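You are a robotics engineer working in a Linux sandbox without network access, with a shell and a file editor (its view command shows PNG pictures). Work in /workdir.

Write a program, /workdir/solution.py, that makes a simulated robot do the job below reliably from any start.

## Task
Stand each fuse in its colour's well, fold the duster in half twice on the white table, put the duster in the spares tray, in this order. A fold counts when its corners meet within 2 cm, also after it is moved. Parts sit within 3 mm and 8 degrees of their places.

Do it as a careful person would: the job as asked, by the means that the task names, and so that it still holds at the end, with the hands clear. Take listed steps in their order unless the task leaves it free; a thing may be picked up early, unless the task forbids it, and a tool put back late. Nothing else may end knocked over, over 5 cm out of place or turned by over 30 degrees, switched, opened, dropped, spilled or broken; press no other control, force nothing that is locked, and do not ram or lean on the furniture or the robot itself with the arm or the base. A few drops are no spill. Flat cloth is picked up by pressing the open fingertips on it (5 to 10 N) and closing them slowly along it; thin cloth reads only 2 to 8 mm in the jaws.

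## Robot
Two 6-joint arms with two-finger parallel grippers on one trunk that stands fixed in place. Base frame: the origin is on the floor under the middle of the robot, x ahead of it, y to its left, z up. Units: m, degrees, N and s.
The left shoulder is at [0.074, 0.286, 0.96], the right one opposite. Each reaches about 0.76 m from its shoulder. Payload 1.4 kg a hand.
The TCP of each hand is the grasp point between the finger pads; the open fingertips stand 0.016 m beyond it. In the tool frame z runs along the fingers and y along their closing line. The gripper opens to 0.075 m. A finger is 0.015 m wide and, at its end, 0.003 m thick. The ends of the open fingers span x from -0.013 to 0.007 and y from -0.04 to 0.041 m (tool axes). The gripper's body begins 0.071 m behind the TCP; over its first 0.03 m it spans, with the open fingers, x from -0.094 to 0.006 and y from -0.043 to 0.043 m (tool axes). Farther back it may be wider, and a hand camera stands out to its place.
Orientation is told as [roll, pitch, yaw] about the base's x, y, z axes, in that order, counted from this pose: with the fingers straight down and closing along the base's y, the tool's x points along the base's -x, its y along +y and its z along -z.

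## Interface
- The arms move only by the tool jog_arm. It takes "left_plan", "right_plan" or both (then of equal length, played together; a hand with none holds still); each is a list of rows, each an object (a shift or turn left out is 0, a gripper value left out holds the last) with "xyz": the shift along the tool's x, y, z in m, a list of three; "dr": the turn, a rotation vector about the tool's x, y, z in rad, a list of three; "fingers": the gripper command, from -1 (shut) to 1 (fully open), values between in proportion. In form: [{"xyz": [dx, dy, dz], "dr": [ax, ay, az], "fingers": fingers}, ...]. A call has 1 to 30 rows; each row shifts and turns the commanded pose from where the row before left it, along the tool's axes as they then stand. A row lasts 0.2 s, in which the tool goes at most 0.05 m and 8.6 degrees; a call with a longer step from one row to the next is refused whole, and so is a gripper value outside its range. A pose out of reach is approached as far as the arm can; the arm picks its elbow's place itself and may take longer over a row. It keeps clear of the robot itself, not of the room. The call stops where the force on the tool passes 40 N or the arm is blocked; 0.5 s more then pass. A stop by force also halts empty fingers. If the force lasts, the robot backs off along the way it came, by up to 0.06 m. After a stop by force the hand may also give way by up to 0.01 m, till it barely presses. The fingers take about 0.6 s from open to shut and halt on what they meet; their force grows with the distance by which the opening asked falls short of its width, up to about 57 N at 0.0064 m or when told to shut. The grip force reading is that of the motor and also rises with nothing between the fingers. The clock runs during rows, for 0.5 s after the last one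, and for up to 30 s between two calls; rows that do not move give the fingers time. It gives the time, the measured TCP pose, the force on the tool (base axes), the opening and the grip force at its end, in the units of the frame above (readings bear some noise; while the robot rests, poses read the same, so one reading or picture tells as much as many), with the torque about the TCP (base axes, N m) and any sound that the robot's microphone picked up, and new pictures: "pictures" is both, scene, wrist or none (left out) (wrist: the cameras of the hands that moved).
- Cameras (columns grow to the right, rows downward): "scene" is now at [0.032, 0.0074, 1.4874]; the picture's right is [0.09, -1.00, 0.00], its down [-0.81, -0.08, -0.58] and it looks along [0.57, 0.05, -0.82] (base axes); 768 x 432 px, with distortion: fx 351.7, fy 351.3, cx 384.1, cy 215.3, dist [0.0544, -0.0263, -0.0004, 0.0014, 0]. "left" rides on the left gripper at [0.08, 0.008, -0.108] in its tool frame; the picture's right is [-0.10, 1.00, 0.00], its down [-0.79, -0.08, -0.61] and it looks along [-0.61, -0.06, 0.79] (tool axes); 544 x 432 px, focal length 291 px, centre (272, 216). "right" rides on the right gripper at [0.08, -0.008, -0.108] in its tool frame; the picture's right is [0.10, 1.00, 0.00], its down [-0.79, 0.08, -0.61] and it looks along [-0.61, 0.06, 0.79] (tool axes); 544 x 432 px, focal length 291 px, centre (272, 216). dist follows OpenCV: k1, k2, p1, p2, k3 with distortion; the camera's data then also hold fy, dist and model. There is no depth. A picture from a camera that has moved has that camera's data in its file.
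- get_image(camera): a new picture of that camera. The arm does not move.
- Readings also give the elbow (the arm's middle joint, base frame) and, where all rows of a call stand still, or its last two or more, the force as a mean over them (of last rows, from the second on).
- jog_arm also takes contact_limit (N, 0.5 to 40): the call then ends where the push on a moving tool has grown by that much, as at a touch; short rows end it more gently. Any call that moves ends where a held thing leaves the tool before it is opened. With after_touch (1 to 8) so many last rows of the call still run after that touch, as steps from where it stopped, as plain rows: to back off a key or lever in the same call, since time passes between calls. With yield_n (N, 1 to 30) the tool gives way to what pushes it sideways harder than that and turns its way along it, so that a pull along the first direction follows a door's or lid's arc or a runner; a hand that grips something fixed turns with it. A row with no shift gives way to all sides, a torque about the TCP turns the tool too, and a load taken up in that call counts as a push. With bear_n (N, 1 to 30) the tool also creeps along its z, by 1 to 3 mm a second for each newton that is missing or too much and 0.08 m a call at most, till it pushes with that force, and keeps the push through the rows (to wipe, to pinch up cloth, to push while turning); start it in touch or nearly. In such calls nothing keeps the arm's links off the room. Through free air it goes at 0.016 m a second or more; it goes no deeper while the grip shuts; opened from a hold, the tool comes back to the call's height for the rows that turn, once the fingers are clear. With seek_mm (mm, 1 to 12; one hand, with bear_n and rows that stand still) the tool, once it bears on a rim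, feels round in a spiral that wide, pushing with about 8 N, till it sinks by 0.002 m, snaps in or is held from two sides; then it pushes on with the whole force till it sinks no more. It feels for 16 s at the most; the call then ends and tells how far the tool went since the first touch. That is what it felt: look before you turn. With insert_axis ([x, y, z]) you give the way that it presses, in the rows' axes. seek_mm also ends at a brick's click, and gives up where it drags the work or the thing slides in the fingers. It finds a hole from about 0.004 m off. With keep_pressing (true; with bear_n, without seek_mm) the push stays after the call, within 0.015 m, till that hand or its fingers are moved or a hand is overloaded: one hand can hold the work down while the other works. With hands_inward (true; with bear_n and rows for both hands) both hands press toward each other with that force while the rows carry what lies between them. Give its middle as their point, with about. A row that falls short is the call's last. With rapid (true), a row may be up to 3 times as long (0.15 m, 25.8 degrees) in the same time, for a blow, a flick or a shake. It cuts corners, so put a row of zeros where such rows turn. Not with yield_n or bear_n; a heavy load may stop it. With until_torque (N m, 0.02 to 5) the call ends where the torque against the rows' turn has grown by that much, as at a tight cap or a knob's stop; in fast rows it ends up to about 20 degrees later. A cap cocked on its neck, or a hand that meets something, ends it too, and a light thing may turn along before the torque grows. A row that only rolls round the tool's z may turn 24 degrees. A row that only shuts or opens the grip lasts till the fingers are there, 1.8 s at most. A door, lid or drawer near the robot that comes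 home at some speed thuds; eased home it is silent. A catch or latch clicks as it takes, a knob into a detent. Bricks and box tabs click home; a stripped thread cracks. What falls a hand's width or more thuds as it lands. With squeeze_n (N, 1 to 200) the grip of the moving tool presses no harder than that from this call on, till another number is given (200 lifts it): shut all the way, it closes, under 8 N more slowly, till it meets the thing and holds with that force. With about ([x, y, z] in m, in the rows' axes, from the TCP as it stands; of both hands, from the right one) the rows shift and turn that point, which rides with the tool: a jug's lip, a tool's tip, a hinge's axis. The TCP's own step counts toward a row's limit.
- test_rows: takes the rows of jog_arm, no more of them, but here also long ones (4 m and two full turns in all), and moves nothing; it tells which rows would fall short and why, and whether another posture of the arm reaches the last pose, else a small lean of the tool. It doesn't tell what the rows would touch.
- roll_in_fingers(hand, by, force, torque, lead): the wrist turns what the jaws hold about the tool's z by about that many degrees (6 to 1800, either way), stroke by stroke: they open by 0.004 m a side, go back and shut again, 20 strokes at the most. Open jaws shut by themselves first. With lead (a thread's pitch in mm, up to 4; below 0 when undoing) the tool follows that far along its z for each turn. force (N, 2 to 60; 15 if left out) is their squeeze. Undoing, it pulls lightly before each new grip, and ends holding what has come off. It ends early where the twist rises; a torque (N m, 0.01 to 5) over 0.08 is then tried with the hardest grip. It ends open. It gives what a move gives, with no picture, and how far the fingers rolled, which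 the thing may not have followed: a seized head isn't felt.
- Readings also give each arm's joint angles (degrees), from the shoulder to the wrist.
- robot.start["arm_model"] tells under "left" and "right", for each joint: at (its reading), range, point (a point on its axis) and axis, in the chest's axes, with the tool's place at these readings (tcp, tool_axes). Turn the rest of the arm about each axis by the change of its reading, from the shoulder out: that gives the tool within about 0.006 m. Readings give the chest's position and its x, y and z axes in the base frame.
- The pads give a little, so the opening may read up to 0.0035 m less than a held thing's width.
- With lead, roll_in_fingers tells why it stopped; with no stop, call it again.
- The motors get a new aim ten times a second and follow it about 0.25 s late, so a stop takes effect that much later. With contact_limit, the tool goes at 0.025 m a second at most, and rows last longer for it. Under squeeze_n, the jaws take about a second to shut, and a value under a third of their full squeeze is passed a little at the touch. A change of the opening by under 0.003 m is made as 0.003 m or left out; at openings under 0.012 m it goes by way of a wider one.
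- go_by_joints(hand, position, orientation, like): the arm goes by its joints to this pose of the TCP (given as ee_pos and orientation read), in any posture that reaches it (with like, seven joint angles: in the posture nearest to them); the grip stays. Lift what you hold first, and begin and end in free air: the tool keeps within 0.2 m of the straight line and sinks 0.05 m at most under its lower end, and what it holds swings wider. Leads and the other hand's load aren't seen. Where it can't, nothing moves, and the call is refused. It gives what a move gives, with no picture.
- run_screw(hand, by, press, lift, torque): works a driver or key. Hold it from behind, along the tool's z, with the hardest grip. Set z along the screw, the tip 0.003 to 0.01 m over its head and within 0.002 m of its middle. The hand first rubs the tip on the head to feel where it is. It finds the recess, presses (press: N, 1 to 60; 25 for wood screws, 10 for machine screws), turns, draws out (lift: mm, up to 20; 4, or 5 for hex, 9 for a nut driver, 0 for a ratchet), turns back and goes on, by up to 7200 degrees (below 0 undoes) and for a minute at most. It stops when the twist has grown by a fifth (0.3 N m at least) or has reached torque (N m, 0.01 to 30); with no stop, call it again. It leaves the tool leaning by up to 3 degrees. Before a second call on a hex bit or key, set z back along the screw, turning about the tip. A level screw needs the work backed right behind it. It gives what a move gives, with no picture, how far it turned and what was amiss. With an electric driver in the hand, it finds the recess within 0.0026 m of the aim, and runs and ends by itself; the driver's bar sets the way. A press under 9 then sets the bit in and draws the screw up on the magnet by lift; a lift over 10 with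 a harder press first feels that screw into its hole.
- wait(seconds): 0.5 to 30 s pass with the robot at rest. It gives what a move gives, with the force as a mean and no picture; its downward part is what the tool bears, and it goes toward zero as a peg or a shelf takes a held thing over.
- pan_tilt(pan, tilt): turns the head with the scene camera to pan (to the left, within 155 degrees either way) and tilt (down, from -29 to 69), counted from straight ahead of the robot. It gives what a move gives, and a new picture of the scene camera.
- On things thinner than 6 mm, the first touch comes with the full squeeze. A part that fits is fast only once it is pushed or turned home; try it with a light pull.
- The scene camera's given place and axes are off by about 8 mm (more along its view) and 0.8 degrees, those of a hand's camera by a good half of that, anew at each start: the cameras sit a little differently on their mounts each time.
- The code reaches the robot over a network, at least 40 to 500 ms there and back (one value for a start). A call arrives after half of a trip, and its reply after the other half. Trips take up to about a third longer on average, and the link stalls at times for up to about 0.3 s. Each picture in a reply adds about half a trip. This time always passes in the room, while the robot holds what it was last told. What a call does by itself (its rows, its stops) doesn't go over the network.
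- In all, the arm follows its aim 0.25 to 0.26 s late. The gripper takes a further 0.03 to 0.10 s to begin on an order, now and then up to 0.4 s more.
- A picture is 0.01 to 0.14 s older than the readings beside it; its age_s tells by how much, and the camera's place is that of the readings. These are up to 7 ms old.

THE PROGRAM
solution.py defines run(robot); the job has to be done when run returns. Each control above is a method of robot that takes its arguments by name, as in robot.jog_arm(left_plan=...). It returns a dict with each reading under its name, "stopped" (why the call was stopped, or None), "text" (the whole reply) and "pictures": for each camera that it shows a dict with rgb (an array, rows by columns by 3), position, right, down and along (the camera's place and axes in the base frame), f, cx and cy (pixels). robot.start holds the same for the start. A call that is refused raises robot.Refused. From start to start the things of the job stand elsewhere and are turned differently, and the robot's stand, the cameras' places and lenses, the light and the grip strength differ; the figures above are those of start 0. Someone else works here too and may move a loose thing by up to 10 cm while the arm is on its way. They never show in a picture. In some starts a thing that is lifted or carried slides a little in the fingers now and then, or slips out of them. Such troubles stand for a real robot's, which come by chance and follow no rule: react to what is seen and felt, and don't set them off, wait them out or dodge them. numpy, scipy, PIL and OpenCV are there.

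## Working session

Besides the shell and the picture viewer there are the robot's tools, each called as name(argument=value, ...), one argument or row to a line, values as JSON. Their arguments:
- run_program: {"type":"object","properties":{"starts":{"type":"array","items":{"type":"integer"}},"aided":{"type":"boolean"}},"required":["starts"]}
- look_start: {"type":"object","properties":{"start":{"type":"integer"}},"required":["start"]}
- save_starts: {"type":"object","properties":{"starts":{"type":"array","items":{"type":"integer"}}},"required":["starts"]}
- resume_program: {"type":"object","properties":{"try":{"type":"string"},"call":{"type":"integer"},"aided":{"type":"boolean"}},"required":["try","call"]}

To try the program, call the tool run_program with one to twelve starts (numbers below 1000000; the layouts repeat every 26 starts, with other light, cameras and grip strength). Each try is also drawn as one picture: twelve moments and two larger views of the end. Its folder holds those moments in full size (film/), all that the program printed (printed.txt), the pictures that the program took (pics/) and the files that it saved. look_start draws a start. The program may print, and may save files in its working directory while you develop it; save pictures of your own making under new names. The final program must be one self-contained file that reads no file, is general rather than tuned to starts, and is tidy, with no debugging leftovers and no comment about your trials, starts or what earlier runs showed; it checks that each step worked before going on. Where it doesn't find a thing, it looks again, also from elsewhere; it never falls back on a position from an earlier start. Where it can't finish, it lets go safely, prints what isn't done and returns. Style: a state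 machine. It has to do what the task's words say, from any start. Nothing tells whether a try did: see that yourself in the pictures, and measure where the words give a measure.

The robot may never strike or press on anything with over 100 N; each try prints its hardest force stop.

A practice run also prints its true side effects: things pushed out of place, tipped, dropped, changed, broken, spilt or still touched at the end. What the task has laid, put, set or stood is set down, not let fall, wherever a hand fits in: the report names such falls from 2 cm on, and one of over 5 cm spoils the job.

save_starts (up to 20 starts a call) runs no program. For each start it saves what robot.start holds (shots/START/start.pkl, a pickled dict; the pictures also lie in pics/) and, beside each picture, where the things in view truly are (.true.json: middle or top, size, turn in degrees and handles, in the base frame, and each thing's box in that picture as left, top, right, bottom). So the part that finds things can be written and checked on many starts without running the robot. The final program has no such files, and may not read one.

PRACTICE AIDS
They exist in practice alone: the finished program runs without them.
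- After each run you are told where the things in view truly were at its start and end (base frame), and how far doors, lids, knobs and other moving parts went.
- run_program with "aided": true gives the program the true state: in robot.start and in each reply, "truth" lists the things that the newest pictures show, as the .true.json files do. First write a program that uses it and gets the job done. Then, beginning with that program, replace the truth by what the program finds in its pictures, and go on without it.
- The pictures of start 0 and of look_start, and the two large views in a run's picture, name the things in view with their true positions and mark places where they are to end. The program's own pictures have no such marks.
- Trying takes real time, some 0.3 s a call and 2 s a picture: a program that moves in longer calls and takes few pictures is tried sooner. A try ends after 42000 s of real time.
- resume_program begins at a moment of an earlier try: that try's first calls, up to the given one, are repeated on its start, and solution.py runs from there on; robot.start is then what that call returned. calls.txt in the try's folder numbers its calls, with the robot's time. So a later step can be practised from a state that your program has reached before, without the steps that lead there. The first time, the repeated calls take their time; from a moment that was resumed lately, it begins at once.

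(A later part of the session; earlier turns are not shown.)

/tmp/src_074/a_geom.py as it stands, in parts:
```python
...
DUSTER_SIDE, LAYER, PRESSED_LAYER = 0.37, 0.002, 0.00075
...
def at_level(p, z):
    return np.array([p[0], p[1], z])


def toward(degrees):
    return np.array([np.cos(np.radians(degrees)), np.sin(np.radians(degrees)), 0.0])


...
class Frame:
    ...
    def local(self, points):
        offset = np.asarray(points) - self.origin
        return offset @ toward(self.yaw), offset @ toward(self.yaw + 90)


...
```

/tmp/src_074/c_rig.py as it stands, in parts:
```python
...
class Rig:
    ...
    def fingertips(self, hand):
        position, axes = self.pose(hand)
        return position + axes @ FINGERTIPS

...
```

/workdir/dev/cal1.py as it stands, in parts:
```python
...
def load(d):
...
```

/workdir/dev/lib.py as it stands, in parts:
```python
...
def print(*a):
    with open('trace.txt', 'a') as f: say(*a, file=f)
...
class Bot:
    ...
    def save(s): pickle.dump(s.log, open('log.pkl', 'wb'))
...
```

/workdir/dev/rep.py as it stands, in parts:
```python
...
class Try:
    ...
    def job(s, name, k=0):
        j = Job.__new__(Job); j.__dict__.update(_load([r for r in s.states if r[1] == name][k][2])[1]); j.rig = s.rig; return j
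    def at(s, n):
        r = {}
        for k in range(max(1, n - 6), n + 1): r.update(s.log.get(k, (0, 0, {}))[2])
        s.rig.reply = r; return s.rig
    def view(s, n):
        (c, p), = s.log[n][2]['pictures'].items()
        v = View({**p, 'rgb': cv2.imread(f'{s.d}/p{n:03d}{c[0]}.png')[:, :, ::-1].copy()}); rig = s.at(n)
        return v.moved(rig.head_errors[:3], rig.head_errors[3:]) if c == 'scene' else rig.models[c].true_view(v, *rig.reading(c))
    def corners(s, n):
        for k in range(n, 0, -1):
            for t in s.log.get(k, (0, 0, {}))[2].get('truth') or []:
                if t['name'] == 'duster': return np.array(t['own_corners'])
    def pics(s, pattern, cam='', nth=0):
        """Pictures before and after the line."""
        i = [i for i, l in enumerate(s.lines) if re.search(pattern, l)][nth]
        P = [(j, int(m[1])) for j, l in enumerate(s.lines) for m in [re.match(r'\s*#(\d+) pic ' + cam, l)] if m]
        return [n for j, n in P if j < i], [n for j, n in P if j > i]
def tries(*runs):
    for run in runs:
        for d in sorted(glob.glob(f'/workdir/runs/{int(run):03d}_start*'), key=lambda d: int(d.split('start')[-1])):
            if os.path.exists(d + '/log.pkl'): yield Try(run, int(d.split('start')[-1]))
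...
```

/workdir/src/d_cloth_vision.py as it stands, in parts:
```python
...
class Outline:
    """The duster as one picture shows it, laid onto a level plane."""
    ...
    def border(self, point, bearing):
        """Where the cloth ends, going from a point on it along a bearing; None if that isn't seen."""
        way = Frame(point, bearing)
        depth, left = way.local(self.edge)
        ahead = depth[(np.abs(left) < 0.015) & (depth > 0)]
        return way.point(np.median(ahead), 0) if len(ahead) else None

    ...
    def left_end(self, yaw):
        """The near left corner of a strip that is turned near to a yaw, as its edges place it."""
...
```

View /tmp/a.png

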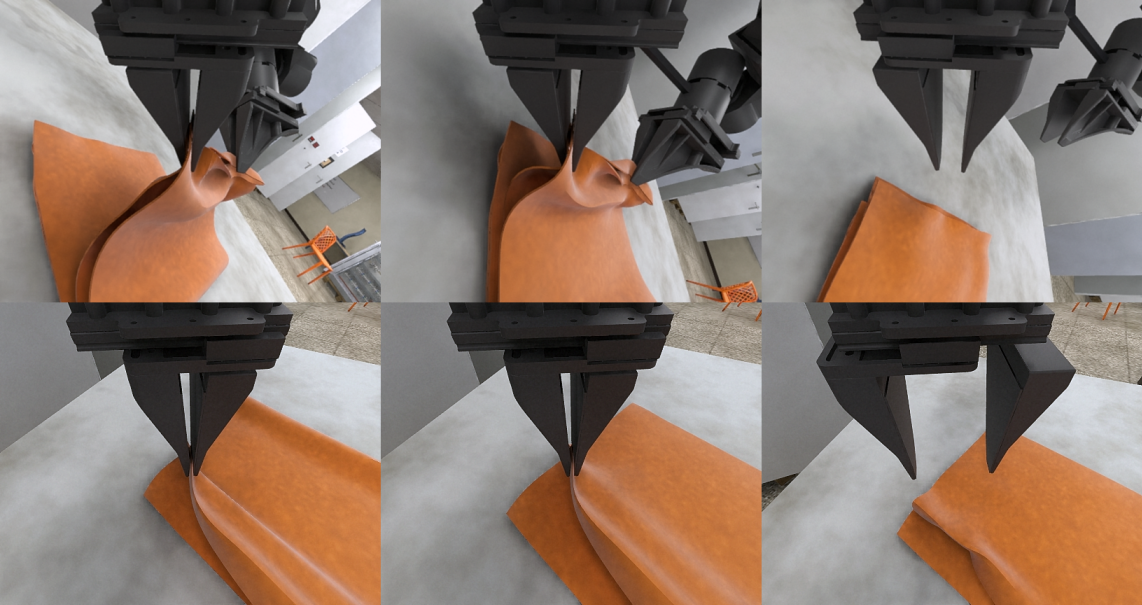

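```bash
cd /workdir && cat > dev/f20.py <<'E'
exec(open('/workdir/dev/rep.py').read())
R=[]
for T in tries(*sys.argv[1:]):
    if 'landed' not in T.trace: continue
    j=T.job('fold_over'); ns=T.pics('   stack','scene')[0][-1]; nr=T.pics('   stack','right')[1][0]; nl=T.pics('landed','right')[0][-1]
    so=Outline(T.view(ns), j.place.point(0.1,0,0.003),0.25); end=so.left_end(j.place.yaw); yaw=end.yaw
    point=at_level(end.point(0.035,-0.04),j.felt['right']+2*LAYER); o=Outline(T.view(nr),point,0.12,0.001)
    near=o.border(point,yaw+180); d0=end.local(near)[0] if near is not None else -0.005
    w=[(lambda b: np.nan if b is None else end.local(b)[1])(o.border(end.point(d0+d,-0.025),yaw+90)) for d in (0.025,0.045,0.065)]
    tip=end.local(T.at(nl).fingertips('right'))[1]; c=T.corners(nl); L=toward(yaw+90)
    k=[int(r[0]) for r in T.states if int(r[0])>nl][0]; f=T.corners(k+3); e=T.corners(max(T.log)); Le=toward(j.tray.yaw+90)
    R.append([T.start/1e3,tip,*w,L@(c[2]-c[3]),L@(f[2]-f[3]),Le@(e[2]-e[3]),c[0][2]-.74,c[3][2]-.74,L@(c[0]-c[3])])
R=np.array(R)*1e3; np.save('/tmp/R.npy',R)
E
python dev/f20.py 071 072 073 074 075 077 && python - <<'E'
import numpy as np
R=np.load('/tmp/R.npy'); print(len(R),np.isnan(R).sum(0)); np.set_printoptions(precision=2,suppress=True,linewidth=150)
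print(np.nanmedian(R,0)); print(np.nanstd(R,0))
R=R[~np.isnan(R[:,:5]).any(1)]
R=R[(np.abs(R[:,2:5])<30).all(1)]
for name,y in (('landed',R[:,5]),('table',np.clip(R[:,6],-12,22))):
  for fn,F in (('none',[]),('w25',[R[:,2]]),('w45',[R[:,3]]),('w65',[R[:,4]]),('min',[R[:,2:5].min(1)]),('all',[R[:,2],R[:,3],R[:,4]])):
    A=np.array([np.ones(len(R))]+F).T; t=y-R[:,1]; b=np.linalg.lstsq(A,t,rcond=None)[0]; print(name,fn,b,np.std(t-A@b).round(1),len(R))
print(R[R[:,6]>10].round())
E
```

```text
48 [0 0 0 0 0 0 0 0 0 0 0]
[854.5  -38.87   4.65   5.57   5.04  -8.35   1.66   3.84   7.     1.     2.59]
[71.89  3.74  6.27  5.68  5.47 10.2  11.28 10.01  4.28  3.84  4.47]
landed none [27.73] 11.1 48
landed w25 [29.05 -0.51] 10.6 48
landed w45 [31.28 -0.69] 10.4 48
landed w65 [30.6 -0.7] 10.4 48
landed min [28.98 -0.69] 10.4 48
landed all [31.18  0.02 -0.44 -0.3 ] 10.3 48
table none [41.47] 9.0 48
table w25 [41.8  -0.13] 9.0 48
table w45 [42.72 -0.24] 8.9 48
table w65 [42.1  -0.16] 9.0 48
table min [41.81 -0.19] 9.0 48
table all [42.92 -0.01 -0.67  0.49] 8.9 48
[[755. -41.   4.   4.   5. -16.  20.   8.   6.   1.   5.]
 [757. -33.   8.   9.   8.  10.  35.  35.   3.   1.  18.]
 [759. -36.   9.  16.  17.  -5.  11.  11.   7.   1.   9.]
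 [789. -35.   7.  11.   4.  -5.  17.  12.  19.   1.  -1.]
 [807. -45.  -7.  -5.  -4.  -3.  22.  32.   5.   1.   1.]
 [844. -38.   7.   5.   5.  -8.  11.  14.   5.   1.   1.]
 [846. -41.   1.   7.   5.   3.  12.   4.   8.   1.   7.]
 [937. -33.  14.   9.   6.  11.  27.  29.  17.  10.   5.]
 [976. -42.   4.   3.   4.  -7.  13.  12.   9.   1.   3.]]
```

```bash
cd /workdir && cat src/a_geom.py && python dev/build.py final && awk 'length>110' solution.py | wc -l; awk 'length>110{print FILENAME": "FNR}' src/b_vision.py src/c_rig.py src/d_cloth_vision.py; python -m pyflakes solution.py
```

```text
"""Stand the fuses in their wells, fold the duster twice and lay it in the spares tray.

The job is a state machine (class Job, at the end). Both arms and all three cameras are first
calibrated against the coloured rings of the wells, so that everything afterwards is measured
and commanded in one frame, which is the base frame as far as it can be told.
"""
import collections
import copy
import itertools

import cv2
import numpy as np
from scipy import ndimage
from scipy.spatial.transform import Rotation

HANDS = ('left', 'right')
SIDE = {'left': 1, 'right': -1}
COLOURS = ('green', 'red', 'blue', 'yellow', 'white')
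UP = np.array([0.0, 0.0, 1.0])

# The robot (m).
ARM_BASE = {'left': np.array([0.06, 0.3, 0.96]), 'right': np.array([0.06, -0.3, 0.96])}
SHOULDER_OFFSET, UPPER_ARM, FOREARM, WRIST_LINK = 0.02, 0.264, 0.2523, 0.0735
ELBOW_STRAIGHT = 13.76                        # the elbow's reading when the arm is straight
WRIST_IN_TOOL = np.array([-0.044, 0.0, -0.167])
CAMERA_IN_TOOL = np.array([0.08, 0.0, -0.108])
FINGERTIPS = np.array([0.002, 0.0, 0.016])
OPEN_APEXES = np.array([[0.0046, -0.0398, 0.0158], [0.0046, 0.0398, 0.0158]])  # as the camera sees
FULL_OPENING = 0.075
JOINT_STIFFNESS = np.array([80.0, 80, 80, 40, 10, 10])      # N m per rad
STAND_FRONT, STAND_TOP = 0.175, 0.92          # the plate that carries the arms

# The things (m).
FUSE_LENGTH, FUSE_CAP, FUSE_BEVEL = 0.058, 0.014, 0.0003
FUSE_RADIUS, FUSE_BODY, FUSE_DOT = 0.011, 0.0108, 0.005     # radii of caps, body and coloured dot
RING_RADIUS, WELL_RADIUS, WELL_PITCH = 0.0211, 0.012, 0.051
WELL_TOP, WELL_FLOOR = 0.0222, 0.004          # over the table
TRAY_FRONT, TRAY_BACK, TRAY_HALF_WIDTH, TRAY_HEIGHT = -0.033, 0.287, 0.128, 0.03  # from the wells
TRAY_BAY = 0.158                              # from the wells to the middle of the duster's bay
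TABLE_FRONT, TABLE_BACK, TABLE_RIGHT, TABLE_LEFT = -0.137, 0.46, -0.23, 0.83     # from the middle well
DUSTER_SIDE, LAYER, PRESSED_LAYER = 0.37, 0.002, 0.00075


class Trouble(Exception):
    """A step that cannot be finished."""


# ---------------------------------------------------------------------------------- geometry

def unit(v):
    v = np.asarray(v, float)
    return v / max(np.linalg.norm(v), 1e-12)


def flat(v):
    return np.asarray(v, float) * [1, 1, 0]


def gap(a, b):
    """The level distance between two points."""
    return float(np.linalg.norm(flat(a) - flat(b)))


def at_level(p, z):
    return np.array([p[0], p[1], z])


def toward(degrees):
    return np.array([np.cos(np.radians(degrees)), np.sin(np.radians(degrees)), 0.0])


def heading(v):
    return float(np.degrees(np.arctan2(v[1], v[0])))


def wrapped(degrees, period=360):
    return (degrees + period / 2) % period - period / 2


def turn(vector):
    return Rotation.from_rotvec(vector).as_matrix()


def turn_between(start, end):
    """The rotation vector, in base axes, that takes one set of axes to another."""
    return Rotation.from_matrix(end @ start.T).as_rotvec()


def axes_of(roll, pitch, yaw):
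    return Rotation.from_euler('xyz', [roll, pitch, yaw], degrees=True).as_matrix() * [-1, 1, -1]


def tool(yaw, lean=0.0, bearing=None):
    """Tool axes, fingers down and turned by yaw, then leaned to point toward the bearing."""
    bearing = yaw if bearing is None else bearing
    return turn(-np.radians(lean) * toward(bearing + 90)) @ axes_of(0, 0, yaw)


def stance(yaw, lean, tilt):
    """Tool axes that are leaned to point ahead, with the wrist then tilted over to the left."""
    return turn(-np.radians(tilt) * toward(yaw)) @ tool(yaw, lean)


def sidelong(bearing, slope, roll):
    """Tool axes that point along a bearing, down a slope. Rolled by 90, they close upright."""
    axes = tool(bearing, 90 - slope)
    return turn(-np.radians(roll) * axes[:, 2]) @ axes


def tips_at(point, axes):
    """The pose that has the fingertips at a point."""
    return point - axes @ FINGERTIPS, axes


def posture(hand, position, axes):
    """Joint angles (degrees), joint axes and points on them for a TCP pose."""
    wrist = position + axes @ WRIST_IN_TOOL
    out = unit(flat(wrist - ARM_BASE[hand]))
    side = np.cross(UP, out)
    link = unit(axes[:, 2] - side * (axes[:, 2] @ side))
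    shoulder = ARM_BASE[hand] + SHOULDER_OFFSET * out
    knuckle = wrist - WRIST_LINK * link
    span = knuckle - shoulder
    cosine = (span @ span - UPPER_ARM ** 2 - FOREARM ** 2) / (2 * UPPER_ARM * FOREARM)
    bend = np.arccos(np.clip(cosine, -1, 1))
    lift = np.arctan2(span @ out, span[2]) - np.arctan2(FOREARM * np.sin(bend),
                                                       UPPER_ARM + FOREARM * np.cos(bend))
    elbow = shoulder + UPPER_ARM * (np.sin(lift) * out + np.cos(lift) * UP)
    pitch = np.arctan2(link @ out, link[2]) % (2 * np.pi) - lift - bend
    across = np.cross(side, link)
    roll = np.arctan2(np.cross(across, axes[:, 0]) @ axes[:, 2], across @ axes[:, 0])
    angles = np.degrees([np.arctan2(out[1], out[0]), lift, bend, pitch,
                         np.arcsin(axes[:, 2] @ side), roll])
    angles[2:4] += [ELBOW_STRAIGHT, -ELBOW_STRAIGHT]
    return (angles, np.array([UP, side, side, side, -across, axes[:, 2]]),
            np.array([ARM_BASE[hand], shoulder, elbow, knuckle, wrist, wrist]))


def reachable(hand, position, axes, elbow=38):
    """Whether the arm takes this pose with its joints off their ends, and clear of its stand."""
    q = posture(hand, position, axes)[0]
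    if not (q[1] < 110 and elbow < q[2] < 166 and abs(q[3]) < 83 and abs(q[4]) < 75
            and abs(q[5]) < 112):
        return False
    body = [CAMERA_IN_TOOL] + [[x, y, -0.085] for x in (-0.075, -0.01) for y in (-0.04, 0.04)]
    points = position + np.array(body) @ axes.T
    return bool(np.all((points[:, 0] > STAND_FRONT + 0.03) | (points[:, 2] > STAND_TOP + 0.03)))


def balanced(rgb):
    """A picture without its colour cast, which is told from its greyish parts."""
    pixels = np.float32(rgb[::4, ::4]).reshape(-1, 3)
    high, low = pixels.max(1), pixels.min(1)
    grey = np.vstack([pixels[(low > 0.65 * high) & (high > 50) & (high < 250)], np.ones(3)])
    gains = np.median(grey.mean(1, keepdims=True) / grey, 0)
    return cv2.transform(np.ascontiguousarray(rgb), np.diag(gains))


class View:
    """A picture with its camera's pose and lens."""

    def __init__(self, picture):
        self.rgb, self.edges = balanced(picture['rgb']), None
        self.position = np.array(picture['position'], float)
        u, _, vt = np.linalg.svd(np.array([picture[k] for k in ('right', 'down', 'along')]).T)
        self.axes = u @ vt
        self.focal = np.array([picture['f'], picture.get('fy', picture['f'])])
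        self.centre = np.array([picture['cx'], picture['cy']]) - 0.5
        self.dist = np.array(picture.get('dist', np.zeros(5)), float)

    def moved(self, shift, rotation, pivot=None):
        pivot = self.position if pivot is None else pivot
        other, matrix = copy.copy(self), turn(rotation)
        other.position = pivot + shift + matrix @ (self.position - pivot)
        other.axes = matrix @ self.axes
        return other

    def distorted(self, n):
        k1, k2, p1, p2, k3 = self.dist
        x, y = n[..., 0], n[..., 1]
        r2 = np.minimum(x * x + y * y, 2.0)
        gain = 1 + r2 * (k1 + r2 * (k2 + r2 * k3))
        return np.stack([x * gain + 2 * p1 * x * y + p2 * (r2 + 2 * x * x),
                         y * gain + 2 * p2 * x * y + p1 * (r2 + 2 * y * y)], -1)

    def project(self, points):
        local = (np.asarray(points) - self.position) @ self.axes
        n = local[..., :2] / np.maximum(local[..., 2:], 1e-3)
        return (self.distorted(n) if self.dist.any() else n) * self.focal + self.centre

    def rays(self, pixels):
        n = seen = (np.asarray(pixels, float) - self.centre) / self.focal
        for _ in range(5 if self.dist.any() else 0):
            n = n + seen - self.distorted(n)
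        return np.concatenate([n, np.ones_like(n[..., :1])], -1) @ self.axes.T

    def on_level(self, pixels, z):
        rays = self.rays(pixels)
        return self.position + rays * (z - self.position[2]) / np.minimum(rays[..., 2:], -1e-3)

    def shows(self, points, margin=0):
        pixels, size = self.project(points), np.array(self.rgb.shape[1::-1])
        return np.all((pixels >= margin) & (pixels <= size - 1 - margin), -1)

    def sample(self, points, image=None):
        """The picture's values (or those of an image of its size) at some points in space."""
        pixels = self.project(points).astype(np.float32)
        grid = pixels.reshape(1, -1, 2) if pixels.ndim < 3 else pixels
        values = cv2.remap(self.rgb if image is None else image, grid, None, cv2.INTER_LINEAR,
                           borderMode=cv2.BORDER_REPLICATE)
        return values.reshape(pixels.shape[:-1] + values.shape[2:])


class Plan:
    """A level grid of points, onto which pictures are laid to be seen from straight above."""

    def __init__(self, middle, half, cell):
        self.cell, self.origin = cell, np.asarray(middle, float) - [half, half, 0]
        steps = np.arange(int(round(2 * half / cell)) + 1)
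        self.points = self.point(np.stack(np.meshgrid(steps, steps), -1))

    def point(self, cells):
        cells = np.asarray(cells, float)
        return self.origin + self.cell * np.concatenate([cells, 0 * cells[..., :1]], -1)

    def cells(self, points):
        return (np.asarray(points) - self.origin)[..., :2] / self.cell


class Frame:
    """A place with a heading; points are told by how far ahead, to the left and up they lie."""

    def __init__(self, origin, yaw):
        self.origin, self.yaw = np.asarray(origin, float), float(yaw)

    def point(self, depth, left, height=0.0):
        return self.origin + depth * toward(self.yaw) + left * toward(self.yaw + 90) + height * UP

    def local(self, points):
        offset = np.asarray(points) - self.origin
        return offset @ toward(self.yaw), offset @ toward(self.yaw + 90)


class Tray(Frame):
    """The spares tray, placed by its middle well; heights count from the table."""

    def __init__(self, origin, yaw, order):
        super().__init__(origin, yaw)
        self.order, self.table = list(order), self.origin[2] - WELL_TOP

    def point(self, depth, left, height=0.0):
        return super().point(depth, left, height - WELL_TOP)

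    def well(self, colour):
        return self.point(0, WELL_PITCH * (2 - self.order.index(colour)), WELL_TOP)

    def over_table(self, point, margin=0.0):
        depth, left = self.local(point)
        return min(depth - TABLE_FRONT, TABLE_BACK - depth, left - TABLE_RIGHT, TABLE_LEFT - left) > margin

    def ground(self, point):
        """The height that a thing rests at there: on the block with the wells, or on the table."""
        return WELL_TOP if self.clearance(point) < 0 and self.local(point)[0] < -TRAY_FRONT else 0

    def clearance(self, points):
        """How far points lie outside the tray's outline (below zero: inside)."""
        depth, left = self.local(points)
        return np.maximum(np.maximum(TRAY_FRONT - depth, depth - TRAY_BACK),
                          np.abs(left) - TRAY_HALF_WIDTH)


src/b_vision.py: 314Traceback (most recent call last):
  File "/workdir/dev/build.py", line 22, in <module>
    compile(src,'solution.py','exec'); open('/workdir/solution.py','w').write(src); print(len(src.splitlines()),'lines')
    ~~~~~~~^^^^^^^^^^^^^^^^^^^^^^^^^^
  File "solution.py", line 1185
    def is_seated(self, view, colour, least=0.21):
        ^^^^^^
IndentationError: expected an indented block after 'if' statement on line 1184
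python3.13: No module named pyflakes
```

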